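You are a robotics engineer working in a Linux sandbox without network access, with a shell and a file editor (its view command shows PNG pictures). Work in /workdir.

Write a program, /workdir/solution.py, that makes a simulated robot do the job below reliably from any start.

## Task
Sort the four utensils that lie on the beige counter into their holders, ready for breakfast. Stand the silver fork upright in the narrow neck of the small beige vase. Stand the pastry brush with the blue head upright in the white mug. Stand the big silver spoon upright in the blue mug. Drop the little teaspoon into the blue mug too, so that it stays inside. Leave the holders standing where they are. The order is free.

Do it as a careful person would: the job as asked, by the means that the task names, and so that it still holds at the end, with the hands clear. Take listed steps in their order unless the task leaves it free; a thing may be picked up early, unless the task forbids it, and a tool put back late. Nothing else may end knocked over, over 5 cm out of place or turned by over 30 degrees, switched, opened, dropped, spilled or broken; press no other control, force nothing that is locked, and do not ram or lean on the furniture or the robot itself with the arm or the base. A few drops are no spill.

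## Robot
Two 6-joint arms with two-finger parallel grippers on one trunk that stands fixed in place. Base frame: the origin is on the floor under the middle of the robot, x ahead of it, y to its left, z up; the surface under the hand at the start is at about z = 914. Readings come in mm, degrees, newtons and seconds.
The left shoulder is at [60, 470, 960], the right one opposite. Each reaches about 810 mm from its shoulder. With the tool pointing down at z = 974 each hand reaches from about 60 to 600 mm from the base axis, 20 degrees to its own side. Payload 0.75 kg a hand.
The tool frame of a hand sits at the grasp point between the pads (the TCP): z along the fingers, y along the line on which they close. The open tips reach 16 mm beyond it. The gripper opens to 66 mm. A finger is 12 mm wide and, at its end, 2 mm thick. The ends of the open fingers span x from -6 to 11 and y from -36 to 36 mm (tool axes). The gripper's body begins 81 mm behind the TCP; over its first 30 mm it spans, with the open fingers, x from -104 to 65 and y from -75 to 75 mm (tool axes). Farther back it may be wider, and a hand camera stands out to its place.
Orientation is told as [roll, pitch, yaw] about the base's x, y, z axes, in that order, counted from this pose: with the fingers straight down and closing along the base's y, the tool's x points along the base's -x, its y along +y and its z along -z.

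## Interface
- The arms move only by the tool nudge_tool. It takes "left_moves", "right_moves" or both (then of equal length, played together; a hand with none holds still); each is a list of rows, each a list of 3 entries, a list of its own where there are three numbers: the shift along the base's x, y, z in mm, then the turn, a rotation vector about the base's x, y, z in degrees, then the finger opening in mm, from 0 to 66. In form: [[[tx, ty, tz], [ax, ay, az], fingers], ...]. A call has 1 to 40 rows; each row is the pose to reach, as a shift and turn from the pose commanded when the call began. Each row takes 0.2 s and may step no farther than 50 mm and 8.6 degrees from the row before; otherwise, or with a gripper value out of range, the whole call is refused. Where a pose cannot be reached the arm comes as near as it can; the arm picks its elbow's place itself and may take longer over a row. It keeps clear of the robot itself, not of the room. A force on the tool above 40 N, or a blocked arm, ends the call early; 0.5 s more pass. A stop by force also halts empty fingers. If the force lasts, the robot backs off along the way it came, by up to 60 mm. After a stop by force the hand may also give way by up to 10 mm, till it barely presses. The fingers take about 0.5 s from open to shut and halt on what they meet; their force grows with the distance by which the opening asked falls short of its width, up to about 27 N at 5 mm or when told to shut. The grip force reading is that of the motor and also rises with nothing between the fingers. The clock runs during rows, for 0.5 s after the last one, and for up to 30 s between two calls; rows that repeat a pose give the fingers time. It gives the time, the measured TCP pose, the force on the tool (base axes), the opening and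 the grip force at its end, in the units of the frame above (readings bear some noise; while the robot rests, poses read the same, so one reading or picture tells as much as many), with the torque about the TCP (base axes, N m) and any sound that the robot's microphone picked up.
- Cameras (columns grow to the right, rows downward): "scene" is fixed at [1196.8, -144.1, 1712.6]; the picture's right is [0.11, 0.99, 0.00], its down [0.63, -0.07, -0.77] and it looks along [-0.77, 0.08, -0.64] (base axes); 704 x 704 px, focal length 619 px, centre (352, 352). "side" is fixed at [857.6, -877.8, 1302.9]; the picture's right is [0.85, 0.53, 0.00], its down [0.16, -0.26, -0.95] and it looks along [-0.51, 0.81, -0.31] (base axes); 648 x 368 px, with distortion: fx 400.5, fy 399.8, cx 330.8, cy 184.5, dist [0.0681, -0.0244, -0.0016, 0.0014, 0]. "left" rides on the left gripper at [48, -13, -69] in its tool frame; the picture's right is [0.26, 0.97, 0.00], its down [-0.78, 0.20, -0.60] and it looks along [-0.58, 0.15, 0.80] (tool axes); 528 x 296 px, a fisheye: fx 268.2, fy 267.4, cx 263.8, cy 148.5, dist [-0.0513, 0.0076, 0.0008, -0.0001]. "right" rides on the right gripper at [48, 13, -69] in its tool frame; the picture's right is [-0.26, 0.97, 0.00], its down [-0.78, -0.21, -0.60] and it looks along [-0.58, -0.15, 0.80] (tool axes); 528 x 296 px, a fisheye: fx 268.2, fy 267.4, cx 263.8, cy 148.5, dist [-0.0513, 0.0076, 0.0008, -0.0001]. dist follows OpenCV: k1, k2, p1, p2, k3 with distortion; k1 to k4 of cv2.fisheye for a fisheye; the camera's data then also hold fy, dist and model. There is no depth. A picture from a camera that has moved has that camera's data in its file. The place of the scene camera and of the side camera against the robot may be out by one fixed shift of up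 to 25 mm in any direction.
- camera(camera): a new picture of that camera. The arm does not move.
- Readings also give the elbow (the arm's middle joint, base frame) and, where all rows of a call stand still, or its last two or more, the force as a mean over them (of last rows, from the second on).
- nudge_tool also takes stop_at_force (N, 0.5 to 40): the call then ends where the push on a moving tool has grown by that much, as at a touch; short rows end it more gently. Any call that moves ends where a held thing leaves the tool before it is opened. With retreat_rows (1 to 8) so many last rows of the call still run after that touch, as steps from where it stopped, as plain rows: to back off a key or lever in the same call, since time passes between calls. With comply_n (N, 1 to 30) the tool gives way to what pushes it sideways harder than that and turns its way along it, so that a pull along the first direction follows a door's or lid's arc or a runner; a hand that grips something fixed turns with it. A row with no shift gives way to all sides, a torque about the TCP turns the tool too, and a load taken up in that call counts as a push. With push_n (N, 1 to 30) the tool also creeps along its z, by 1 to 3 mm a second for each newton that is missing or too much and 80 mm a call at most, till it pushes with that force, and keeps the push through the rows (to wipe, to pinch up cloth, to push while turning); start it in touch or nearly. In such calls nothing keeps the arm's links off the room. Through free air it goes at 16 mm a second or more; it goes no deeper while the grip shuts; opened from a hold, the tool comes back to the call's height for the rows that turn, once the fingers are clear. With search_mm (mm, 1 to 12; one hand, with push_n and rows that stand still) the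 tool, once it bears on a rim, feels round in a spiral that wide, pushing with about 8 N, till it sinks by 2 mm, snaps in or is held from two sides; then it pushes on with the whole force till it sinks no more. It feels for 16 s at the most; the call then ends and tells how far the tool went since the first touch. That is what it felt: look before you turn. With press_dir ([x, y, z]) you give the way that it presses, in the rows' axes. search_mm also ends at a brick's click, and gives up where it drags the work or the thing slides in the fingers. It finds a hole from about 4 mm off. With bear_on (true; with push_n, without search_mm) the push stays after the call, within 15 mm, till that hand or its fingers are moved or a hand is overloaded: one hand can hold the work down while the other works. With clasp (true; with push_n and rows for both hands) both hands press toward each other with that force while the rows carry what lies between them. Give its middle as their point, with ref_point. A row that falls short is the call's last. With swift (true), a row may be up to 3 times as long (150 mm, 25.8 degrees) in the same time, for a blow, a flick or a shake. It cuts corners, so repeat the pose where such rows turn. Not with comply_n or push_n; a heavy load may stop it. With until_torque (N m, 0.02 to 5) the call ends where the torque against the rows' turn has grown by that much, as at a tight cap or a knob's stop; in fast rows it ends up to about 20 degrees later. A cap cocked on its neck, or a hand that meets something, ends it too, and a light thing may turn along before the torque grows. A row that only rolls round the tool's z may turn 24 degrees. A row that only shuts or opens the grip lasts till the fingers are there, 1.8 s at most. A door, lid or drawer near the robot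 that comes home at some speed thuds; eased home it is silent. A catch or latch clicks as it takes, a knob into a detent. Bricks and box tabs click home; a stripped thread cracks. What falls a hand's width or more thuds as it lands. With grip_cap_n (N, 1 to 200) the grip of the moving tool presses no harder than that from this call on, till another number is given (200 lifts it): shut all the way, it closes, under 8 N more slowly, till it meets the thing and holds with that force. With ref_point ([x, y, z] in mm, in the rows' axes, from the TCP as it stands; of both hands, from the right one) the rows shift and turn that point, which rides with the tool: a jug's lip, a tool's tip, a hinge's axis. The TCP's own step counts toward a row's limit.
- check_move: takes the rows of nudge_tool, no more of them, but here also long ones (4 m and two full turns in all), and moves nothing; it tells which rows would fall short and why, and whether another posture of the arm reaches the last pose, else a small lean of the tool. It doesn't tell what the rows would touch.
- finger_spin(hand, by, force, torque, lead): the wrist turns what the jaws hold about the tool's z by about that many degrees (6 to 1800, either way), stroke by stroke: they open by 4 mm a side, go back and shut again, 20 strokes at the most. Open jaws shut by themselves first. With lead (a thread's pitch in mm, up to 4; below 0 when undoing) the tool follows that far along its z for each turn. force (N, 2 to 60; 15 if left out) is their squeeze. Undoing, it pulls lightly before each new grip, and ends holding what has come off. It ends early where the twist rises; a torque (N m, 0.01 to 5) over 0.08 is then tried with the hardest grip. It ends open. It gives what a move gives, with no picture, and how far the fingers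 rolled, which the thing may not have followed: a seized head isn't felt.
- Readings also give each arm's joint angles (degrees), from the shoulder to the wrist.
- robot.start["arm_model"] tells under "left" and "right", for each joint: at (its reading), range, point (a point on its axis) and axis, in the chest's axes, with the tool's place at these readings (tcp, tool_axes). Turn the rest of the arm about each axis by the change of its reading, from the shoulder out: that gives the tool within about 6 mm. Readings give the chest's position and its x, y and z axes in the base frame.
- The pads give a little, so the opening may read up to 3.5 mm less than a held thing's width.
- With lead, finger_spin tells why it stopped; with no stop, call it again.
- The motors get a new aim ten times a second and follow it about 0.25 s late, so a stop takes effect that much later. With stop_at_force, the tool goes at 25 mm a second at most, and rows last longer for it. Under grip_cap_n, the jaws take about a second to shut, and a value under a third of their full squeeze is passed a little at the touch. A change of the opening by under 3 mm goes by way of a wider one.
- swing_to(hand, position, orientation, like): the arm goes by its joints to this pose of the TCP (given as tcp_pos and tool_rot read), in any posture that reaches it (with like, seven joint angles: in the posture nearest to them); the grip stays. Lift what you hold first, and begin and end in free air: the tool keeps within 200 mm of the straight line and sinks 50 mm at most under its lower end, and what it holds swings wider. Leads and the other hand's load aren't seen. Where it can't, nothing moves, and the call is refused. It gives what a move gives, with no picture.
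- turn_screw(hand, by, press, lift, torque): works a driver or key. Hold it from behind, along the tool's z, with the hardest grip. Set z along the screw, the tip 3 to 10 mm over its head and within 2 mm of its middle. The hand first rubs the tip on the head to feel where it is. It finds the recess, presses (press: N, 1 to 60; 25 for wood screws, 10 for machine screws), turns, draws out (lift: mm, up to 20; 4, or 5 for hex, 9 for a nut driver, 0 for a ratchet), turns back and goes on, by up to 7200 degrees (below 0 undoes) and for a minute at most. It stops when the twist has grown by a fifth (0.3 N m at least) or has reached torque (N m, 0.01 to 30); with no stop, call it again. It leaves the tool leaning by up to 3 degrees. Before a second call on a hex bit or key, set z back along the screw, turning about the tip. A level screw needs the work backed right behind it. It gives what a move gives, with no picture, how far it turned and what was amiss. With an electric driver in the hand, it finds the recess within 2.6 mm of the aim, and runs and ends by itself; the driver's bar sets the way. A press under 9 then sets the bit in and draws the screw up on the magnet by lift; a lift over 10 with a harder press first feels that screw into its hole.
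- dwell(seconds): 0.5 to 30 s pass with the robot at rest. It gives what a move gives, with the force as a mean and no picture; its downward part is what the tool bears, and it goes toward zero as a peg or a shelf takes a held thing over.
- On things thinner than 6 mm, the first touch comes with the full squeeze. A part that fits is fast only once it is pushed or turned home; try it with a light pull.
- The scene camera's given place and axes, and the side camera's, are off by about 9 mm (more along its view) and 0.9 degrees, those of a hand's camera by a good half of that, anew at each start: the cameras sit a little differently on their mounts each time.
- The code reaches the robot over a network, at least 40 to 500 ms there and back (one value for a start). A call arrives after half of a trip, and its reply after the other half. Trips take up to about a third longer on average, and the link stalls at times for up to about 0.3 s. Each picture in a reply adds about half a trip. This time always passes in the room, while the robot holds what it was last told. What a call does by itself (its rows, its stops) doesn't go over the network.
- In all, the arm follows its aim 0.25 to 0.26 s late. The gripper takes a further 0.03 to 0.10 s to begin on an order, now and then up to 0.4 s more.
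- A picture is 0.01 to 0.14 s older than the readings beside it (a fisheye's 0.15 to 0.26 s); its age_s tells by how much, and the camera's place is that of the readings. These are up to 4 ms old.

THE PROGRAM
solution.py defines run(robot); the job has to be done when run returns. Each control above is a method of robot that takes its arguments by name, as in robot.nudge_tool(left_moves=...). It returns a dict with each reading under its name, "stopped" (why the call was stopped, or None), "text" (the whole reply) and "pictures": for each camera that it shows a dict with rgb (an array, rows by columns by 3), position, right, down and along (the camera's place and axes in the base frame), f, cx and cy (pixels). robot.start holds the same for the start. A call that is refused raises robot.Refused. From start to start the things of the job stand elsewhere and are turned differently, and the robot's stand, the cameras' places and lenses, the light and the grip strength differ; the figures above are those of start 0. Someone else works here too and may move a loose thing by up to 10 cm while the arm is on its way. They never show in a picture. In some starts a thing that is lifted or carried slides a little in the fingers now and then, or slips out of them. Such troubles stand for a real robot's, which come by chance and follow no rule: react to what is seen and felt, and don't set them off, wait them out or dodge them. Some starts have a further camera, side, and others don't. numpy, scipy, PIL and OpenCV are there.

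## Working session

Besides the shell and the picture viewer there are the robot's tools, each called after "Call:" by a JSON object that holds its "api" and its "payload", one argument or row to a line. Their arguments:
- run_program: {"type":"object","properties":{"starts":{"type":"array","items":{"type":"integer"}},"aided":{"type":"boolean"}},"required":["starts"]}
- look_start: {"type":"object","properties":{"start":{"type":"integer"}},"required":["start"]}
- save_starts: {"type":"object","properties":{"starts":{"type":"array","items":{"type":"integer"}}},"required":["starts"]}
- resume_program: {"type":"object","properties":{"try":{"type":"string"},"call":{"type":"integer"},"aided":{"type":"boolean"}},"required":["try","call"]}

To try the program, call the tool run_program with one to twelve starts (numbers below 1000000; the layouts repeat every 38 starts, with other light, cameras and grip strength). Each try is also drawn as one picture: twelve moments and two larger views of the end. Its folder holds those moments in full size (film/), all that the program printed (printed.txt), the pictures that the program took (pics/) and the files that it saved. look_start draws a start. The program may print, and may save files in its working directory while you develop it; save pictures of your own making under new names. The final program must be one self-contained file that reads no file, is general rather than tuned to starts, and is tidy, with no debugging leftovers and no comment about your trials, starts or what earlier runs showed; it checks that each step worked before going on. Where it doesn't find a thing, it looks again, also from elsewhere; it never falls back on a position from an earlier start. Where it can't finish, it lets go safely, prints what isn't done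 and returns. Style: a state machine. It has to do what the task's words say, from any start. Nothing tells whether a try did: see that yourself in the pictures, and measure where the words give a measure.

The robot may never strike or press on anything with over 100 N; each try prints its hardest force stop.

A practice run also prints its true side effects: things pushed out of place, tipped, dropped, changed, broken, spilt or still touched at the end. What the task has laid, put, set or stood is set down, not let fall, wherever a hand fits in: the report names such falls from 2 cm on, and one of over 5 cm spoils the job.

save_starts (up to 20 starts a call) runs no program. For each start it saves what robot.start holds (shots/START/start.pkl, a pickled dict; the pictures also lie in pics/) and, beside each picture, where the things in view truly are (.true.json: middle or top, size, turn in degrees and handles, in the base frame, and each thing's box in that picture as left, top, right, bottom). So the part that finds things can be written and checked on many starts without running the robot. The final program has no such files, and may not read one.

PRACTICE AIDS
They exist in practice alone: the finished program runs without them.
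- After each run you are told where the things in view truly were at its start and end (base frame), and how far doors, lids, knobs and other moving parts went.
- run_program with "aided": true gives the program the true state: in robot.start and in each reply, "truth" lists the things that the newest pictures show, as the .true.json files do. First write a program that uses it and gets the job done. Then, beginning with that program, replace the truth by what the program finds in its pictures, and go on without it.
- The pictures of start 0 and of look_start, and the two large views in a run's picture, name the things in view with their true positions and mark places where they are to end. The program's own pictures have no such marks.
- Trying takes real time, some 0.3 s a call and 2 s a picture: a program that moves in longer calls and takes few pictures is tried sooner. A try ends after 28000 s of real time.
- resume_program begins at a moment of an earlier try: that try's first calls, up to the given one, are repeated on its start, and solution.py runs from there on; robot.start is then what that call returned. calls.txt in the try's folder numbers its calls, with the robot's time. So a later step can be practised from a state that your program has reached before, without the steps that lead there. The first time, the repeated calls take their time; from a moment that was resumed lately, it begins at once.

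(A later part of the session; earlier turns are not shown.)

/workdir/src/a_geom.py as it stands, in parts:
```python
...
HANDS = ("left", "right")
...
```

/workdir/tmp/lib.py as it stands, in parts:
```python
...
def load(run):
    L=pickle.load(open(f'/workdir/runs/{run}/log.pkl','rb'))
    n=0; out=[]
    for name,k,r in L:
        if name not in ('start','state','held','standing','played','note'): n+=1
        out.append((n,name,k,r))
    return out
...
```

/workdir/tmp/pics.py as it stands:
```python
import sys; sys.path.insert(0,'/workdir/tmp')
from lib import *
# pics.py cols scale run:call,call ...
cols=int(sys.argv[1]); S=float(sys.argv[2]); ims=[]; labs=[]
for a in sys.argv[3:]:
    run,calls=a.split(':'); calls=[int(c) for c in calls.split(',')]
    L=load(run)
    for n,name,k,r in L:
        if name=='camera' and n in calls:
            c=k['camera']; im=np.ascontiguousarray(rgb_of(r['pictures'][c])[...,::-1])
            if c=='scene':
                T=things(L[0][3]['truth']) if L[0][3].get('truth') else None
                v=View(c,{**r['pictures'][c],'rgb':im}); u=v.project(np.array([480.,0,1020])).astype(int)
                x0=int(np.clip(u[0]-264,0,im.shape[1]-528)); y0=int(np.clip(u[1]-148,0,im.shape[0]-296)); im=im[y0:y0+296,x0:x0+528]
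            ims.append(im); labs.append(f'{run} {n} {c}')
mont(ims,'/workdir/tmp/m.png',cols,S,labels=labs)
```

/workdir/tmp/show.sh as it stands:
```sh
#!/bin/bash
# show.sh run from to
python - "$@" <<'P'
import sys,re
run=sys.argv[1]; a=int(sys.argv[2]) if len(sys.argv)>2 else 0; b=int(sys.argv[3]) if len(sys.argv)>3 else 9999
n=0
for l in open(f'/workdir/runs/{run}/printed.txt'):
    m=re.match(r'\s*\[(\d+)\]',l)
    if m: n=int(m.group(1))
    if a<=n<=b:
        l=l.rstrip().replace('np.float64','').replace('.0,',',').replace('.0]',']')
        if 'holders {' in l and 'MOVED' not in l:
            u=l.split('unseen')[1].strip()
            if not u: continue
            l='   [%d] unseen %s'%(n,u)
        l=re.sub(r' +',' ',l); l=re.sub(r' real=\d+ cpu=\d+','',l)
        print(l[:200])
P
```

```bash
cd /workdir && for i in 0 1 2 3 4 5 6 7 8 9 10 11; do awk -v s=$i '/GRASP/{name=$6; opt=$0; sub(/.*\[/,"[",opt)} /reach/{last=$0} /grip . 0 ->/{ l=last; sub(/.*reach ./,"",l); g=$0; sub(/.*-> /,"",g); print s, name, opt, l, "=>", g}' runs/006_start$i/printed.txt; done | sed 's/  */ /g' | grep -v "^11 brush" | cut -c1-150 | sort -k2,2 -s
```

```text
0 brush [118. 0. -10. 0.] [ 553.6 -203.7 931.1] err [ 0.7 -1.1 4.1] 0.3 F [14.8, 6.1, 15.7] w 45.7 => 20.8 F [0.5, 0.5, -0.5] z 935.6
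0 brush [118. 30. -10. 180.] [ 529.7 -208.3 931.4] err [0. 0.2 5.7] 0.3 F [3.3, 2.6, 16.0] w 46.0 => 21.4 F [7.2, 3.9, 3.1] z 937.4
0 brush [118. 0. -20. 0.] [ 622.7 -211. 934.6] err [-0. 0.3 4.5] 0.3 F [28.1, 11.5, 3.8] w 45.6 => 0.0 F [1.8, 1.3, -2.1] z 940.6
0 brush [118. 0. -20. 0.] [ 624.7 -210.2 934.6] err [ 1.1 -0.9 6.1] 0.3 F [16.8, 6.1, 1.6] w 46.1 => 0.0 F [-9.1, -3.7, -4.0] z 942.2
0 brush [118. 0. -20. 0.] [ 624.7 -210.2 934.6] err [ 0.6 -0.7 4.2] 0.2 F [5.5, 1.3, 12.4] w 46.1 => 0.0 F [20.2, 8.4, 4.3] z 940.4
0 brush [118. 10. -20. 180.] [ 624.3 -203.3 935.2] err [0.4 0.9 4.8] 0.4 F [18.4, 10.2, 15.7] w 45.9 => 0.0 F [15.2, 7.0, 2.8] z 940.3
0 brush [112. 10. -20. 180.] [ 635.8 -201.3 935.2] err [-0.1 -0.8 4.9] 0.4 F [31.0, 15.5, 5.0] w 45.4 => 0.0 F [-5.9, -3.3, -3.8] z 940.9
1 brush [118. 40. 0. 180.] [552.2 -75.4 926.5] err [-0.7 0.7 6.2] 0.8 F [7.1, 14.1, 12.3] w 46.4 => 21.9 F [13.3, 15.9, 2.4] z 933.0
2 brush [118. 30. 0. 180.] [ 589.9 -147.9 927.4] err [-0.2 -0.8 4.7] 0.6 F [11.3, 10.4, 14.9] w 46.8 => 21.6 F [17.2, 13.4, 4.7] z 932.6
3 brush [118. 20. 0. 180.] [ 500.8 -180.2 927.7] err [ 1.6 -1.3 4.7] 0.3 F [3.9, 1.1, 16.5] w 45.7 => 21.4 F [-2.7, -2.0, 0.1] z 932.8
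4 brush [112. -10. 10. 0.] [ 562. -135.9 931.7] err [-0.8 0.7 3.6] 0.2 F [26.2, 18.3, 5.9] w 45.9 => 0.0 F [-15.1, -9.0, -7.1] z 940.9
4 brush [118. -10. 20. 0.] [ 568.7 -134.1 935.2] err [0.5 0. 3.4] 0.4 F [25.9, 13.3, 6.5] w 45.6 => 0.3 F [-17.1, -9.3, -4.2] z 940.9
4 brush [118. -10. 20. 0.] [ 567.3 -132.4 935.2] err [ 3.3 -2.7 3.7] 0.4 F [-23.3, -11.4, -1.3] w 45.8 => 0.0 F [-15.6, -8.4, -5.9] z 940.6
4 brush [118. -10. 20. 0.] [ 567.1 -131.7 935.2] err [1.8 0.2 3.7] 0.3 F [4.8, 1.6, 8.1] w 46.3 => 0.2 F [-14.4, -7.5, -5.6] z 941.1
4 brush [118. -10. 20. 0.] [ 567.2 -129.7 935.2] err [ 1. -0.7 3.5] 0.5 F [29.3, 16.2, 4.3] w 45.6 => 0.3 F [-1.5, -0.8, -4.5] z 939.7
4 brush [118. -10. 20. 0.] [ 566.3 -125.3 935.2] err [-1.8 1.1 3.9] 0.7 F [29.7, 15.6, 3.9] w 46.2 => 0.0 F [-6.0, -3.7, -4.5] z 939.6
5 brush [118. 10. 0. 0.] [ 454.5 -166.1 927.6] err [ 1.5 -0.6 3.7] 0.3 F [16.8, 11.5, 17.7] w 45.7 => 20.9 F [-6.5, -3.8, 0.5] z 931.8
6 brush [118. 10. 0. 0.] [ 456.1 -276.6 927.6] err [-0.4 -0.2 2.5] 0.3 F [7.8, 5.4, 15.2] w 45.1 => 20.1 F [8.9, 6.6, 4.2] z 930.5
7 brush [118. -10. 0. 0.] [467.2 -58.5 927.6] err [0.1 0.2 7.2] 1.3 F [20.4, 17.9, 6.3] w 45.8 => 21.1 F [19.2, 16.6, 7.0] z 935.2
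8 brush [118. 0. 10. 0.] [ 508.5 -132.7 931.1] err [0.1 0.8 2.8] 0.3 F [-7.1, -5.5, 3.5] w 45.8 => 0.0 F [12.2, 8.1, 4.3] z 938.8
8 brush [118. 0. 10. 0.] [ 509.1 -122.2 931.1] err [ 1. -0. 3.3] 0.2 F [-3.0, -3.3, 2.4] w 45.8 => 0.0 F [-10.4, -7.4, -5.1] z 939.1
8 brush [118. 0. 10. 0.] [ 509.7 -110.9 931.1] err [-0.8 0.4 3.1] 0.2 F [25.3, 19.1, 3.7] w 45.8 => 20.0 F [13.0, 9.7, 1.6] z 934.4
9 brush [118. 20. 0. 0.] [440.9 -57.4 927.7] err [ 1.2 -1. 3.7] 0.2 F [8.0, 14.5, 15.8] w 45.3 => 20.2 F [-8.2, -10.9, 0.1] z 932.3
10 brush [118. 30. 0. 180.] [ 350.8 -232.6 927.4] err [-0.1 1.1 5.4] 0.7 F [-3.5, -2.1, 19.5] w 44.5 => 21.9 F [-1.5, -1.7, 0.3] z 933.3
0 fork [111. 0. 0. 0.] [ 516.2 -414.9 927. ] err [ 1.7 -0.7 4. ] 0.4 F [10.4, 1.9, 15.0] w 46.3 => 6.1 F [6.8, -0.2, -0.6] z 931.8
1 fork [ 59. 0. 0. 180.] [ 476.3 -235. 927. ] err [ 0.3 -0.4 3.3] 0.6 F [9.9, 5.6, 15.7] w 46.0 => 8.3 F [9.2, 4.7, 1.8] z 930.5
1 fork [ 59. 0. 0. 180.] [ 424.3 -110.8 1149.2] err [0.5 1.2 0.9] 0.5 F [-11.0, 18.3, -2.1] w 46.1 => 6.1 F [3.1, -1.4, 0.6] z 1149.6
2 fork [59. 20. 0. 0.] [ 463.6 -160. 927.7] err [0.1 0.3 2.3] 0.1 F [3.7, 1.3, 12.8] w 46.2 => 8.9 F [12.2, 6.8, 3.3] z 930.1
2 fork [59. 20. 0. 0.] [ 438.3 -23.7 1158. ] err [-1.2 -0.4 -0.1] 0.5 F [-12.8, 11.2, -3.9] w 46.0 => 15.2 F [4.2, -3.4, 1.8] z 1157.7
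2 fork [111. 0. -20. 0.] [617.9 203. 934.6] err [ 0.8 -1.7 3. ] 0.4 F [11.0, -4.7, 12.1] w 46.2 => 0.1 F [2.4, -1.6, 1.7] z 941.1
2 fork [111. 0. -20. 0.] [614.6 186.4 934.6] err [-0.2 -1. 3.3] 0.6 F [29.5, -15.7, 3.6] w 46.5 => 0.0 F [13.3, -7.2, 1.6] z 940.2
3 fork [111. 20. 0. 0.] [ 420.5 -282.5 927.7] err [0.5 0. 1.8] 0.6 F [1.1, 0.2, 14.7] w 45.3 => 6.0 F [-4.0, -3.3, -0.1] z 930.3
4 fork [ 59. 0. 0. 180.] [ 471.6 -244.7 927. ] err [ 0.9 -0.2 3.2] 0.3 F [11.5, 6.2, 15.6] w 46.4 => 8.1 F [4.4, 2.9, 0.6] z 930.2
4 fork [ 59. 0. 0. 180.] [ 448. -106.7 1138.1] err [0.3 0.7 1. ] 0.4 F [-15.5, 19.1, -4.2] w 46.1 => 7.2 F [3.0, -2.6, 0.0] z 1139.1
5 fork [111. 0. 0. 0.] [ 457.7 -289.9 927. ] err [ 0.1 -0.6 3.5] 0.1 F [4.3, 2.3, 16.7] w 46.3 => 6.0 F [2.3, 0.7, -0.9] z 930.6
6 fork [111. 20. 0. 0.] [ 365.3 -283.9 927.7] err [0.8 0.1 2. ] 0.5 F [1.6, 2.3, 12.3] w 45.6 => 6.7 F [-4.1, -4.1, -0.8] z 930.1
7 fork [59. 10. 0. 0.] [ 581.8 -304.9 927.6] err [-0.1 -1.6 3. ] 0.3 F [22.1, 7.9, 5.0] w 46.5 => 8.9 F [8.0, 1.6, 1.9] z 930.8
7 fork [59. 10. 0. 0.] [ 417.1 -95.4 1184.4] err [-0.3 -0.3 -1. ] 0.2 F [11.9, -12.4, -2.2] w 46.2 => 6.2 F [4.3, -4.7, -0.2] z 1184.5
7 fork [111. 30. 0. 0.] [449.9 27.9 927.4] err [-0.4 -0.1 2.7] 0.8 F [13.8, -8.0, 14.0] w 45.0 => 6.2 F [2.1, -2.0, 1.2] z 931.1
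8 fork [111. 10. 0. 180.] [ 418.4 -265.7 927.6] err [1.3 0. 3.3] 0.2 F [9.0, 4.6, 16.2] w 46.8 => 9.7 F [-2.6, -0.6, 0.0] z 931.3
9 fork [ 59. 0. 0. 180.] [ 536.3 -334.9 927. ] err [0.5 1.2 4.3] 0.2 F [10.5, 2.9, 14.7] w 46.0 => 8.0 F [-9.1, -2.8, -0.4] z 934.0
9 fork [ 59. 0. 0. 180.] [ 372.7 -136.9 1202.7] err [-0.4 1.1 0.2] 0.3 F [-11.0, 17.6, -2.7] w 45.9 => 7.4 F [0.8, -4.8, 0.6] z 1203.3
10 fork [111. 0. 0. 0.] [ 568.7 -293.8 927. ] err [0.8 0.7 2.9] 0.2 F [13.2, 3.7, 13.8] w 45.7 => 5.7 F [-7.2, -2.5, 0.2] z 934.5
11 fork [ 59. 0. 0. 180.] [ 511.9 -205. 927. ] err [0.2 1.1 3.5] 0.3 F [6.1, 3.7, 9.2] w 45.9 => 8.3 F [6.0, 4.4, 0.3] z 930.8
11 fork [ 59. 0. 0. 180.] [ 435.4 -103.9 1136.3] err [-1. -1.3 -0. ] 0.4 F [-19.5, 19.2, -7.8] w 46.1 => 4.9 F [-0.7, 0.9, 0.3] z 1131.6
0 spoon [115. 10. 0. 180.] [573.2 248. 927.6] err [-0.3 -0.3 4.1] 0.2 F [14.2, -8.7, 18.0] w 46.5 => 3.3 F [19.2, -8.1, 7.6] z 931.9
1 spoon [115. 20. 0. 0.] [471.8 252. 927.7] err [-0.1 -0.5 4. ] 0.4 F [18.1, -7.7, 17.4] w 45.3 => 3.4 F [17.0, -8.1, 6.3] z 931.5
2 spoon [115. 20. 0. 180.] [626.4 278.3 927.7] err [ 0.3 -1.2 4.2] 0.2 F [-1.0, 1.5, 8.7] w 45.6 => 3.4 F [-6.7, 3.4, -0.6] z 932.9
3 spoon [115. 20. 0. 0.] [578.9 238.8 927.7] err [1.7 0.3 2.5] 0.2 F [10.5, -3.4, 10.6] w 46.1 => 3.0 F [-12.5, 5.3, -0.2] z 931.4
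4 spoon [115. 10. -10. 0.] [482.8 201.2 931.7] err [-0.5 -0.3 2.3] 0.2 F [14.8, -6.7, 15.9] w 45.7 => 4.0 F [1.7, -0.5, 0.3] z 933.4
5 spoon [115. 20. -10. 0.] [446.1 153.8 931.8] err [0.8 0.4 2.3] 0.4 F [4.6, -3.5, 9.6] w 45.8 => 4.6 F [6.8, -3.2, 0.5] z 934.4
6 spoon [115. 0. -20. 0.] [467.8 183.1 934.6] err [ 0.1 -0.6 2.9] 0.2 F [8.8, -3.1, 14.8] w 46.0 => 5.0 F [-1.3, -0.2, 0.3] z 937.6
6 spoon [115. 20. 0. 180.] [564.2 360.5 927.7] err [ 1.1 -0.3 5.4] 0.3 F [-10.8, 1.0, 5.4] w 46.1 => 4.4 F [-5.8, 1.5, 0.7] z 936.4
7 spoon [115. -10. 0. 0.] [572.1 214. 927.6] err [0.9 0.1 4.3] 0.1 F [9.6, -3.8, 16.8] w 45.7 => 3.2 F [-7.9, 3.9, -0.2] z 932.7
8 spoon [ 63. -10. 0. 0.] [551.7 186.6 927.6] err [-0. 0.3 3.2] 0.4 F [3.1, -2.2, 6.3] w 46.0 => 9.4 F [10.4, -6.5, 2.9] z 932.8
8 spoon [ 63. -10. 0. 0.] [ 427.1 -97.6 1246.2] err [ 0.5 1.5 -1.2] 0.3 F [2.3, 0.5, 4.7] w 46.1 => 2.4 F [-9.4, -3.1, -0.5] z 1247.4
9 spoon [109. -10. -10. 0.] [625.4 265.3 931.7] err [ 0.1 -0.4 4.5] 0.4 F [18.2, -4.1, 15.9] w 46.1 => 1.2 F [20.2, -5.6, 2.9] z 936.3
9 spoon [115. 0. 0. 0.] [470.7 352.2 927. ] err [ 0. -0. 3.7] 0.2 F [3.6, -1.4, 14.0] w 45.5 => 2.8 F [3.9, -1.2, -0.2] z 930.8
10 spoon [ 63. 0. 0. 180.] [421.5 102.8 927. ] err [0.4 0. 2.8] 0.2 F [6.5, -7.4, 14.2] w 46.5 => 8.6 F [5.4, -3.9, 0.8] z 930.2
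10 spoon [ 63. 0. 0. 180.] [ 391.5 168.7 1110.8] err [-0.9 -0.1 -0.2] 0.4 F [-9.5, -27.9, -0.9] w 45.6 => 4.9 F [1.7, 7.2, -0.2] z 1111.9
11 spoon [115. 10. 0. 0.] [517.8 264.9 927.6] err [ 0.5 -0.3 3.3] 0.2 F [11.5, -5.3, 15.5] w 46.2 => 2.9 F [-6.2, 3.2, -0.3] z 932.4
0 teaspoon [103. 30. 0. 180.] [426.1 241.6 927.4] err [ 0.9 -0.2 5.4] 0.6 F [-1.1, -0.8, 12.7] w 46.2 => 7.0 F [-5.0, 4.4, 0.3] z 933.1
1 teaspoon [103. 30. 0. 0.] [459. 461.8 927.4] err [0.3 0.1 3.1] 0.3 F [1.1, 0.0, 11.7] w 45.1 => 6.9 F [0.0, -0.6, -0.4] z 930.8
2 teaspoon [103. 30. 0. 180.] [506.9 386.5 927.4] err [1.9 0.7 5.6] 1.0 F [15.4, 2.1, 16.8] w 45.8 => 7.5 F [-4.2, -0.8, 0.5] z 933.6
3 teaspoon [103. 20. 0. 180.] [302. 348.1 927.7] err [ 1. -0.1 4.5] 0.2 F [-2.0, 1.1, 22.1] w 46.3 => 6.8 F [0.5, -0.9, -0.2] z 932.7
4 teaspoon [103. 20. 0. 0.] [549.7 342.4 927.7] err [0.2 0.3 2. ] 0.6 F [18.7, -7.8, 15.3] w 46.4 => 6.9 F [-9.9, 4.1, 0.4] z 930.2
5 teaspoon [103. 30. 0. 180.] [413.6 388.8 927.4] err [0. 0. 4.9] 0.4 F [-4.4, 4.9, 17.9] w 47.0 => 7.1 F [0.1, 1.9, 0.0] z 932.6
6 teaspoon [103. 30. 0. 180.] [378.9 257.4 927.4] err [ 0.1 -0.2 5.3] 0.7 F [0.1, -8.2, 18.2] w 46.6 => 6.9 F [3.9, -5.8, 0.2] z 933.0
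8 teaspoon [103. 30. 0. 180.] [446.2 386.4 927.4] err [ 0.4 -0.3 5. ] 0.6 F [2.8, 5.4, 19.6] w 46.1 => 7.4 F [-0.7, -0.9, 0.5] z 933.1
9 teaspoon [103. 20. 0. 0.] [582.8 444.5 927.7] err [-0.4 0.6 2.7] 0.4 F [-1.0, 0.9, 9.5] w 45.8 => 6.8 F [3.1, -0.7, -0.1] z 930.4
10 teaspoon [103. 10. 0. 0.] [365.4 189.1 927.6] err [ 0.4 -0.3 2.4] 0.1 F [0.5, -1.9, 12.6] w 46.3 => 6.7 F [1.9, -2.5, 1.4] z 930.4
11 teaspoon [103. 20. 0. 0.] [380. 406.1 927.7] err [0.4 0.4 4.2] 0.4 F [-5.6, 0.0, 21.7] w 45.1 => 6.8 F [1.1, -1.7, 0.6] z 932.3
```

```bash
cd /workdir && cat > tmp/tilts.py <<'E'
import sys; sys.path.insert(0,'/workdir/tmp')
from lib import *
# tilts.py name runs: truth of a utensil from its release on
who=sys.argv[1]; tn={'brush':'pastry brush'}.get(who,who)
for run in sys.argv[2:]:
    try: L=load(run)
    except Exception: continue
    out=[]; on=False; last=None; t=0; prev=None; stance=''
    for n,name,k,r in L:
        t=r.get('time',t)
        if name=='state' and k['state']=='release' and k['name']==who: on=True; t0=t; out=[prev]; last=None
        if name=='standing' and k['name']==who: stance=k['stance'][:3]
        for x in r.get('truth') or []:
            if x['name']==tn:
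                prev='(%s,%.0f)'%(x['tilt'],x['yaw'])
                if on and x['tilt']!=last: out.append('[%d]+%.0fs:%s,%.0f z%.0f'%(n,t-t0,x['tilt'],x['yaw'],x['foot_top_z'][1])); last=x['tilt']
    print(run[4:],stance,' '.join(out))
E
for w in spoon fork; do echo $w; python tmp/tilts.py $w $(cd runs; ls -d 006_*); done
```

```text
spoon
start0 [240.   5. 180.] (78,-119) [234]+1s:78,-119 z1111 [235]+4s:46,-121 z1068 [264]+72s:47,-124 z1071 [265]+73s:48,-124 z1072 [268]+77s:47,-128 z1071
start1 [60.  8.  0.] (90,108) [140]+1s:90,107 z1110 [141]+3s:91,89 z1110 [178]+86s:90,99 z1111 [180]+91s:91,94 z1110
start10 [270.   9. 180.] (74,-88) [137]+1s:74,-88 z1107 [138]+3s:70,-89 z1105 [139]+5s:46,-93 z1067 [169]+83s:47,-91 z1071 [172]+91s:46,-91 z1069
start11 [70.  5.  0.] (88,-147) [256]+2s:88,-150 z1111 [257]+5s:90,145 z1111 [258]+7s:46,151 z1068 [291]+119s:47,154 z1071
start2 [260.   2. 180.] (80,-101) [257]+2s:80,-100 z1110 [258]+4s:46,-102 z1068 [299]+147s:47,-100 z1071 [300]+150s:48,-99 z1072 [303]+156s:47,-95 z1070
start3 [210.  12.   0.] (97,-139) [133]+1s:97,-139 z1109 [134]+3s:93,-138 z1101 [135]+4s:46,-148 z1068
start4 [280.   9. 180.] (73,-70) [224]+1s:73,-71 z1106 [225]+3s:46,-77 z1069 [255]+67s:47,-77 z1070 [259]+71s:46,-76 z1070
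start5 [70.  5.  0.] (88,23) [122]+1s:88,22 z1111
start6 [ 10.   5. 180.] (76,14) [164]+1s:76,14 z1108 [165]+3s:46,12 z1068 [196]+105s:51,11 z1074 [199]+112s:47,8 z1070
start8 [190.   2. 180.] (78,-165) [191]+2s:78,-165 z1110 [192]+5s:84,-151 z1112
start9 [90. 12.  0.] (96,94) [205]+2s:96,94 z1109 [206]+4s:106,95 z1104 [207]+7s:120,95 z1087 [239]+109s:119,87 z1089
fork
start0 [ 50.   3. 180.] (82,72) [54]+1s:82,72 z1115 [55]+4s:81,74 z1115
start1 [300.   7.   0.] (92,-53) [66]+1s:92,-48 z1114 [67]+3s:110,-65 z1104
start10 [ 60.   1. 180.] (84,48) [50]+1s:84,46 z1115 [51]+4s:83,43 z1115
start11 [320.  12.   0.] (97,-42) [94]+1s:97,-44 z1113 [95]+3s:109,-44 z1104
start2  
start3 [240.  12.   0.] (97,-124) [56]+1s:97,-127 z1113 [57]+3s:105,-119 z1108 [58]+4s:109,-119 z1104
start4 [120.   3. 180.] (82,134) [75]+1s:82,135 z1116 [76]+3s:68,132 z1106 [77]+4s:66,135 z1104
start5 [250.   7.   0.] (92,-135) [50]+1s:92,-134 z1114 [51]+4s:110,-113 z1105
start6 [ 70.   1. 180.] (83,74) [53]+1s:84,75 z1116 [54]+4s:83,75 z1115
start8 [ 60.   3. 180.] (72,70) [58]+1s:73,72 z1112 [59]+4s:63,75 z1102
start9 [310.   7.   0.] (92,-73) [72]+1s:91,-79 z1115 [73]+3s:109,-52 z1105
```

```bash
cd /workdir && tmp/show.sh 006_start2 36 83 | cut -c1-180; echo; tmp/show.sh 006_start7 34 52 | cut -c1-180
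```

```text
 [36] lying q=0.68 | vs truth dc [2.3 0.7 0.2] z [915.5 935. ]/[914, 936] tilt 0 yaw -112.0 (0,-112)
 [36] found fork q=0.68 seen=2.2 at [ 451.3 -191.9 -112. ] up 1 | vs truth dc [2.3 1.1 0.2] z [915.5 935. ]/[914, 936] tilt 0 yaw -112.0 (0,-112)
[36] t=110 GRASP fork right [59. 20. 0. 0.]
 [37] reach r [ 464.3 -160.3 958.7] err [-1.2 1.3 -1.3] 0.3 F [0.4, 0.9, 5.7] w 45.9
 [39] lying q=0.64 | vs truth dc [1.9 0.8 0.2] z [915.5 935. ]/[914, 936] tilt 0 yaw -112.0 (0,-112)
 [40] reach r [ 463.6 -160. 944.7] err [-0.1 0.8 1.9] 0.1 F [3, 1.9, 6.1] w 45.9
 [41] reach r [ 463.6 -160. 927.7] err [0.1 0.3 2.3] 0.1 F [3.7, 1.3, 12.8] w 46.2
 [43] grip r 0 -> 8.9 F [12.2, 6.8, 3.3] z 930.1
 [44] reach r [ 463.6 -160. 960.7] err [-0.9 -2.5 -2.9] 0.5 F [-1.2, -0.1, -9.6] w 8.8
 [45] reach r [ 453.7 -167.6 1010.7] err [-0. 0.8 0.3] 0.3 F [-0.3, 0.6, -8.5] w 8.8
[45] t=127 ROUTE fork right None
[45] t=127 HAND_OVER fork right None
 [46] glide r vias 1 to [ 37. 18. 93. 148. 49. 98.] err [ 0.6 1.2 -2.3]
 [47] glide l vias 0 to [ -31. 18. 77. -84. 59. -147.] err [1. 0.2 1. ]
 [48] reach l [ 447.1 43.4 1173.3] err [-0.3 -1.1 -0.7] 0.3 F [18.1, -10, 2.7] w 46.0
 [50] held q=0.45 seen=0.8 foot moved [-4.8 1.4 -3.4] tcp-in-utensil [57. -2.4 15.5] w=8.8 | vs truth dc [-3.3 2.1 -2.9] z [1111.8 1218.3]/[1112, 1231] tilt 103 yaw 164.0 (-27,164)
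 [51] reach l [ 440.8 5. 1169.8] err [-0. 0.7 0. ] 0.1 F [-8, 8.1, -2] w 46.0
 [53] held q=0.58 seen=0.3 foot moved [-5.4 -0.3 -1. ] tcp-in-utensil [51.9 -2.3 15.3] w=8.8 | vs truth dc [-8. 2.4 -5.4] z [1107.8 1215.3]/[1111, 1230] tilt 103 yaw 164.0 (-27,165
 [54] reach l [ 438.3 -23.7 1158. ] err [-1.2 -0.4 -0.1] 0.5 F [-12.8, 11.2, -3.9] w 46.0
 [56] grip l 0 -> 15.2 F [4.2, -3.4, 1.8] z 1157.7
 [58] grip r 46 -> 46.0 F [0.4, 0.1, 0] z 1184.8
 [59] reach r [ 458.1 -98.6 1159.7] err [ 0.9 -1.1 1.5] 0.5 F [12.7, 10.5, -2.4] w 46.0
 [61] glide r vias 0 to [ 0. -19. 91. 0. 108. 0.] err [ 0.1 0.4 -1.3]
[61] t=167 ROUTE fork left None
[61] t=167 CARRY fork left [100. 1. 180. 0.]
 [63] glide l vias 1 to [-16. 42. 39. -82. 65. 78.] err [ 0.8 0.3 -1.3]
[63] t=176 WATCH fork left [100. 1. 180. 0.]
 [65] glide r vias 1 to [ 70. 36. 59. -106. 63. -70.] err [ 0.8 -0.3 -2.6]
[65] t=186 AIM fork left [100. 1. 180. 0.]
 [67] held q=0.32 seen=1.5 foot moved [-0.3 1.6 -8.1] tcp-in-utensil [110.9 -0.2 14.9] w=12.0 | vs truth dc [-4.3 5.9 8.5] z [1071.5 1267.5]/[1063, 1260] tilt 80 yaw 131.0 (86,131)
 [68] reach l [ 615.3 126.2 1138.7] err [-1.3 0.3 -0.3] 0.6 F [-8.3, 1.4, 1] w 11.7
[68] t=190 LOWER fork left [100. 1. 180. 0.]
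 [69] reach l [ 615.3 126.2 1123.7] err [ 1.3 -0. 0.8] 0.3 F [4, -1, 4.5] w 11.7
 [71] held q=0.47 seen=1.5 foot moved [ 7.3 7.6 18.4] tcp-in-utensil [120.2 2.4 10.6] w=11.7 | vs truth dc [ 2. 0.5 -0.4] z [1005.6 1199.7]/[1005, 1201] tilt 78 yaw 109.0 (76,111)
 [72] reach l [ 616.6 126.2 1139.6] err [-0.3 -0.2 -0.3] 0.4 F [-29.1, 7.3, -6.7] w 11.6
[72] t=195 AIM fork left [100. 1. 180. 0.]
 [74] held q=0.52 seen=1.5 foot moved [-1.1 -0.9 -0.1] tcp-in-utensil [119. 2.7 10.7] w=11.6 | vs truth dc [1.8 1.1 0.4] z [1021.3 1215.6]/[1020, 1216] tilt 78 yaw 109.0 (76,111)
[74] t=195 ROUTE fork left [100. 1. 180. 0.]
[74] t=195 CARRY fork left [120. 1. 180. 0.]
 [76] glide r vias 0 to [ 0. -19. 91. 0. 108. 0.] err [ 0.3 -1.3 0.9]
 [77] glide l vias 0 to [-15. 46. 30. -77. 71. 70.] err [-1. -0.7 2.1]
[77] t=207 WATCH fork left [120. 1. 180. 0.]
 [79] glide r vias 1 to [ 69. 37. 54. -101. 47. -113.] err [-0.6 -0.6 -2.4]
[79] t=218 AIM fork left [120. 1. 180. 0.]
[79] t=218 RECOVER fork left [120. 1. 180. 0.]
 [81] grip l 46 -> 46.0 F [5.8, 0.4, -1.6] z 1177.8
 [83] grip r 46 -> 46.3 F [-0.3, 2.3, -1] z 1186.0
[83] t=224 CHOOSE fork left [120. 1. 180. 0.]
[83] t=224 SEARCH None left None

 [34] reach r [ 569.9 -308.7 1010.6] err [-1.3 0.7 -2.2] 0.4 F [1.6, 0.6, -6.5] w 8.9
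[34] t=108 ROUTE fork right None
[34] t=108 HAND_OVER fork right None
 [35] glide r vias 1 to [ 27. 7. 86. 57. 64. -78.] err [-0.1 -0.2 -2.3]
 [36] glide l vias 0 to [ -40. 24. 81. -114. 56. 117.] err [ 0. 0.9 -1.7]
 [36] reach l [ 414.6 -27.5 1167.7] err [ 0.5 0.9 -2.9] 0.6 F [-10.3, 11.3, -0.5] w 46.2
 [38] held q=0.50 seen=1.9 foot moved [-5.9 -1.8 -3.6] tcp-in-utensil [53.1 2.3 15.4] w=8.9 | vs truth dc [-0.3 -5.1 5.4] z [1079.1 1267.8]/[1073, 1263] tilt 69 yaw 91.0 (69,90)
 [39] reach l [ 416. -64.9 1180.5] err [ 0. -0.4 -0.4] 0.5 F [-12.7, 14.8, -2] w 46.2
 [41] held q=0.46 seen=2.0 foot moved [ 3.6 1.8 -1.9] tcp-in-utensil [56.1 4. 13.6] w=8.9 | vs truth dc [ 0.8 -6.5 2.5] z [1077.6 1265.7]/[1074, 1264] tilt 69 yaw 91.0 (67,89)
 [42] reach l [ 417.1 -95.4 1184.4] err [-0.3 -0.3 -1. ] 0.2 F [11.9, -12.4, -2.2] w 46.2
 [44] grip l 0 -> 6.2 F [4.3, -4.7, -0.2] z 1184.5
 [46] grip r 46 -> 46.0 F [0.8, 0.2, -1.8] z 1136.1
 [47] reach r [ 410.5 -178.9 1171.7] err [-0.9 0.3 1.8] 0.3 F [3.8, 2.8, -5.5] w 46.0
 [48] glide r vias 0 to [ 0. -19. 91. 0. 108. 0.] err [-0.1 -0.8 -2.2]
[48] t=142 ROUTE fork left None
[48] t=142 RECOVER fork left None
 [50] grip l 46 -> 46.6 F [-2.5, 3.1, -1.5] z 1186.0
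 [52] grip r 46 -> 46.0 F [-1.1, 0.6, -2.6] z 1153.9
[52] t=147 CHOOSE fork left None
[52] t=147 SEARCH None left None
```

```bash
cd /workdir && cat > tmp/widths.py <<'E'
import sys; sys.path.insert(0,'/workdir/tmp')
from lib import *
run,a,b=sys.argv[1],int(sys.argv[2]),int(sys.argv[3])
for n,name,k,r in load(run):
    if a<=n<=b and 'left_grip_width' in r: print(n,name,'t',r['time'],'w',r['left_grip_width'],r['right_grip_width'],'f',r['left_grip_force'],r['right_grip_force'],r['stopped'],{q:v for q,v in r.items() if 'sound' in q or 'hear' in q}, [l for l in r['text'].split('\n') if 'thud' in l or 'sound' in l])
E
python tmp/widths.py 006_start7 42 50; python tmp/widths.py 006_start2 54 80;  python tmp/widths.py 006_start0 72 76; python tmp/widths.py 006_start0 102 107; grep -l "slip\|slid " runs/006_start*/*.txt
```

```text
54 nudge_tool t 148.8 w 46.0 8.8 f 0.1 23.9 None {} []
55 nudge_tool t 150.1 w 46.0 8.8 f 0.1 23.9 None {} []
56 nudge_tool t 151.7 w 15.2 8.8 f 23.2 24.4 None {} []
57 nudge_tool t 152.9 w 15.1 8.8 f 24.3 23.9 None {} []
58 nudge_tool t 155.1 w 13.8 46.0 f 24.1 0.1 None {} []
59 nudge_tool t 157.9 w 13.8 46.0 f 24.2 0.0 None {} []
60 nudge_tool t 164.2 w 13.2 46.0 f 24.4 0.1 None {} []
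61 nudge_tool t 166.8 w 13.3 46.0 f 24.4 0.0 None {} []
62 nudge_tool t 173.1 w 12.5 46.0 f 23.9 0.0 None {} []
63 nudge_tool t 176.5 w 12.4 46.0 f 23.9 0.1 None {} []
64 nudge_tool t 183.6 w 12.1 65.9 f 24.0 0.1 None {} []
65 nudge_tool t 186.4 w 12.0 65.9 f 24.3 0.1 None {} []
68 nudge_tool t 190.0 w 11.7 65.9 f 23.6 0.1 None {} []
69 nudge_tool t 191.8 w 11.7 65.9 f 23.9 0.1 None {} []
72 nudge_tool t 195.0 w 11.6 65.9 f 24.0 0.0 None {} []
75 nudge_tool t 203.4 w 0.0 65.9 f 22.0 0.1 None {} []
76 nudge_tool t 205.4 w 0.0 65.9 f 22.6 0.0 None {} []
77 nudge_tool t 207.3 w 0.0 65.9 f 22.1 0.1 None {} []
78 nudge_tool t 214.4 w 0.0 65.9 f 22.3 0.1 None {} []
79 nudge_tool t 218.2 w 0.0 65.9 f 22.4 0.0 None {} []
80 nudge_tool t 219.4 w 0.0 65.9 f 22.4 0.1 None {} []
72 nudge_tool t 193.1 w 65.7 45.6 f 0.1 0.1 None {} []
73 nudge_tool t 194.9 w 65.7 20.8 f 0.0 26.8 None {} []
74 nudge_tool t 197.0 w 65.7 20.8 f 0.2 27.1 None {} []
75 nudge_tool t 199.7 w 65.7 0.2 f 0.0 21.1 stopped in row 9 (right hand): the held thing left the tool; the commanded pose is now the measured one {} []
76 nudge_tool t 201.1 w 65.7 0.2 f 0.1 21.7 None {} []
102 nudge_tool t 281.4 w 66.4 46.1 f 0.1 0.1 None {} []
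103 nudge_tool t 283.1 w 66.4 21.4 f 0.0 27.0 None {} []
104 nudge_tool t 285.3 w 66.4 21.4 f 0.1 27.7 None {} []
105 nudge_tool t 287.8 w 66.4 21.4 f 0.0 27.0 None {} []
106 nudge_tool t 291.4 w 66.4 0.0 f 0.1 20.1 stopped in row 13 (right hand): the held thing left the tool; the commanded pose is now the measured one {'heard': 'thud'} ['heard: thud']
107 nudge_tool t 292.7 w 66.4 0.0 f 0.1 20.5 None {} []Traceback (most recent call last):
  File "/workdir/tmp/widths.py", line 4, in <module>
    for n,name,k,r in load(run):
                      ~~~~^^^^^
  File "/workdir/tmp/lib.py", line 56, in load
    L=pickle.load(open(f'/workdir/runs/{run}/log.pkl','rb'))
                  ~~~~^^^^^^^^^^^^^^^^^^^^^^^^^^^^^^^^^^^^^
FileNotFoundError: [Errno 2] No such file or directory: '/workdir/runs/006_start7/log.pkl'
```

```bash
cd /workdir && python - <<'E'
import sys; sys.path.insert(0,'/workdir/tmp')
from lib import *
import glob
for run in sorted(glob.glob('runs/006_*')):
    try: L=load(run[5:])
    except: continue
    st=None
    print(run,[(n,st,r['heard']) for n,name,k,r in L if (st:=(k['state'],k['name']) if name=='state' else st) and r.get('heard')])
for n,name,k,r in load('006_start2'):
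    if 72<=n<=86:
        for x in r.get('truth') or []:
            if x['name']=='fork': print(n,name,x['centre'],x['tilt'],x['yaw'])
E
python tmp/pics.py 3 1 006_start2:49,50,52,53,71,74
```

```text
runs/006_start0 [(106, ('carry', 'brush'), 'thud')]
runs/006_start1 []
runs/006_start10 []
runs/006_start11 []
runs/006_start2 [(81, ('recover', 'fork'), 'thud')]
runs/006_start3 []
runs/006_start4 []
runs/006_start5 []
runs/006_start6 []
runs/006_start8 []
runs/006_start9 []
72 nudge_tool [619.0, 121.0, 1118.0] 78 109.0
73 camera [619.0, 121.0, 1118.0] 78 109.0
74 camera [619.0, 121.0, 1118.0] 78 109.0
75 nudge_tool [616.0, 121.0, 1119.0] 95 79.0
76 nudge_tool [616.0, 121.0, 1119.0] 95 79.0
77 nudge_tool [607.0, 126.0, 1158.0] 97 73.0
78 nudge_tool [606.0, 126.0, 1161.0] 97 74.0
79 nudge_tool [605.0, 125.0, 1163.0] 96 74.0
80 nudge_tool [606.0, 125.0, 1160.0] 97 74.0
81 nudge_tool [608.0, 186.0, 925.0] 0 49.0
82 nudge_tool [608.0, 186.0, 925.0] 0 49.0
83 nudge_tool [608.0, 186.0, 925.0] 0 49.0
84 nudge_tool [608.0, 186.0, 925.0] 0 49.0
85 nudge_tool [608.0, 186.0, 925.0] 0 49.0
86 nudge_tool [608.0, 186.0, 925.0] 0 49.0
```

View /workdir/tmp/m.png

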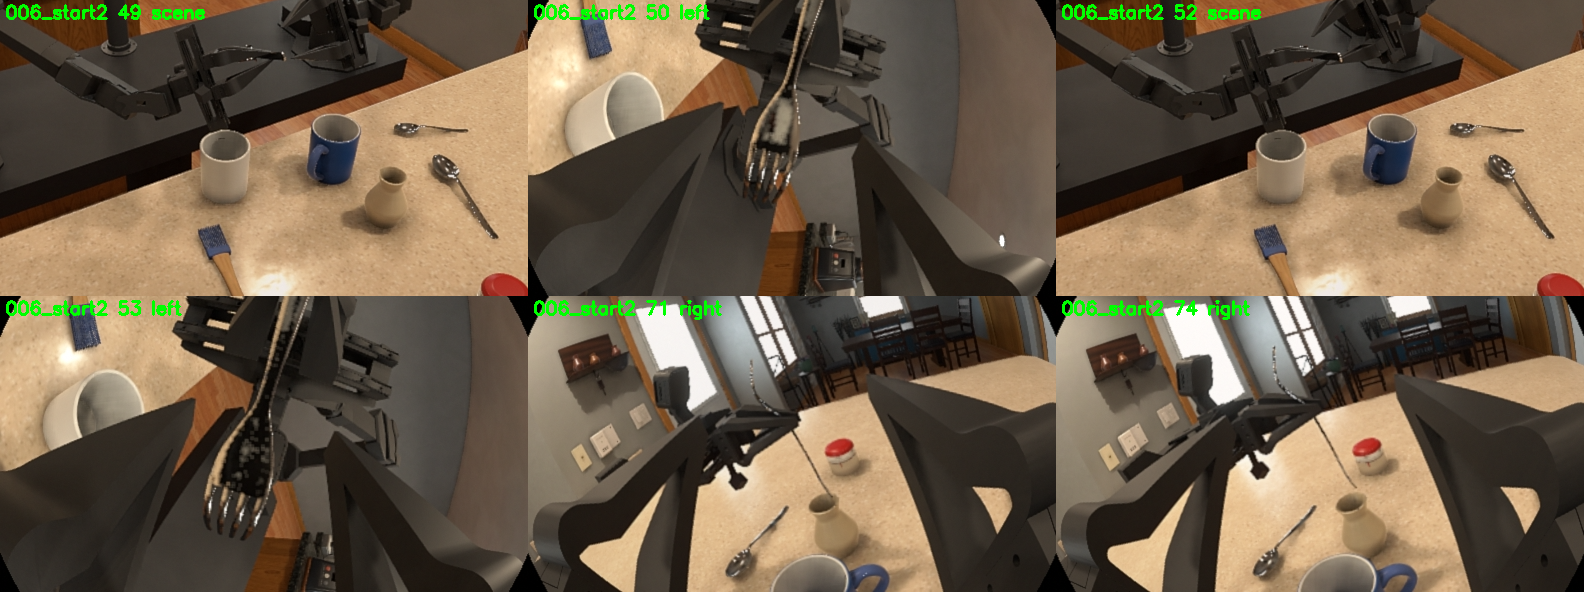

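```bash
cd /workdir && python - <<'E'
import sys; sys.path.insert(0,'/workdir/tmp')
from lib import *
import glob
for run in sorted(glob.glob('runs/00[56]_*')):
    try: L=load(run[5:])
    except: continue
    for h in HANDS:
        cmd=66; D={}
        for n,name,k,r in L:
            if name=='nudge_tool':
                if h+'_moves' in k: cmd=k[h+'_moves'][-1][2]
                if cmd==0:
                    w=r[h+'_grip_width']; D.setdefault(0 if w<0.5 else 1 if w<2 else 3 if w<4 else 6 if w<12 else 20,[]).append(r[h+'_grip_force'])
        print(run[5:],h,{w:'%d: %.1f-%.1f'%(len(f),min(f),max(f)) for w,f in sorted(D.items())})
E
```

```text
005_start0 left {3: '15: 26.5-27.2', 6: '15: 26.3-27.4'}
005_start0 right {6: '18: 26.5-27.4', 20: '23: 26.4-27.4'}
005_start1 left {3: '17: 23.6-24.3', 6: '30: 23.2-24.4'}
005_start1 right {6: '10: 23.6-24.4'}
005_start12 left {3: '15: 24.5-25.5', 6: '16: 24.6-25.6'}
005_start12 right {6: '21: 0.1-25.4', 20: '11: 23.5-25.1'}
005_start3 left {3: '14: 32.3-33.1', 6: '13: 32.1-33.4'}
005_start3 right {6: '17: 32.5-33.4', 20: '16: 32.4-33.6'}
006_start0 left {3: '14: 26.4-27.8', 6: '15: 26.6-27.8'}
006_start0 right {0: '18: 17.6-21.7', 6: '16: 26.6-27.6', 20: '5: 26.8-27.7'}
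006_start1 left {3: '13: 23.3-24.5', 6: '32: 23.4-24.5'}
006_start1 right {6: '11: 23.6-24.3', 20: '15: 23.1-24.8'}
006_start10 left {6: '29: 32.3-33.5'}
006_start10 right {6: '29: 32.3-33.5', 20: '13: 32.7-33.5'}
006_start11 left {3: '22: 32.1-33.4', 6: '40: 32.4-33.7'}
006_start11 right {0: '14: 20.9-26.6', 6: '11: 32.5-33.7'}
006_start2 left {0: '10: 16.9-22.6', 3: '40: 23.4-24.5', 6: '26: 23.3-24.5', 20: '10: 23.2-24.4'}
006_start2 right {6: '11: 23.6-24.5', 20: '18: 23.4-24.5'}
006_start3 left {3: '14: 32.5-33.5', 6: '14: 32.7-33.5'}
006_start3 right {6: '18: 32.2-33.5', 20: '19: 32.6-33.5'}
006_start4 left {3: '2: 32.9-33.3', 6: '54: 32.3-33.7'}
006_start4 right {0: '16: 22.5-26.0', 6: '13: 32.7-33.4'}
006_start5 left {1: '2: 32.8-33.3', 6: '28: 32.5-33.7'}
006_start5 right {6: '13: 32.6-33.4', 20: '13: 32.7-33.8'}
006_start6 left {6: '47: 32.4-33.6'}
006_start6 right {6: '16: 32.3-33.7', 20: '15: 32.6-33.9'}
006_start8 left {6: '29: 32.5-33.9'}
006_start8 right {0: '4: 25.6-26.2', 3: '23: 32.4-33.9', 6: '21: 32.4-33.4', 20: '15: 32.2-33.4'}
006_start9 left {1: '19: 32.4-33.8', 3: '35: 32.5-33.5', 6: '21: 32.5-33.5'}
006_start9 right {6: '10: 32.4-33.1', 20: '18: 32.5-33.5'}
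```

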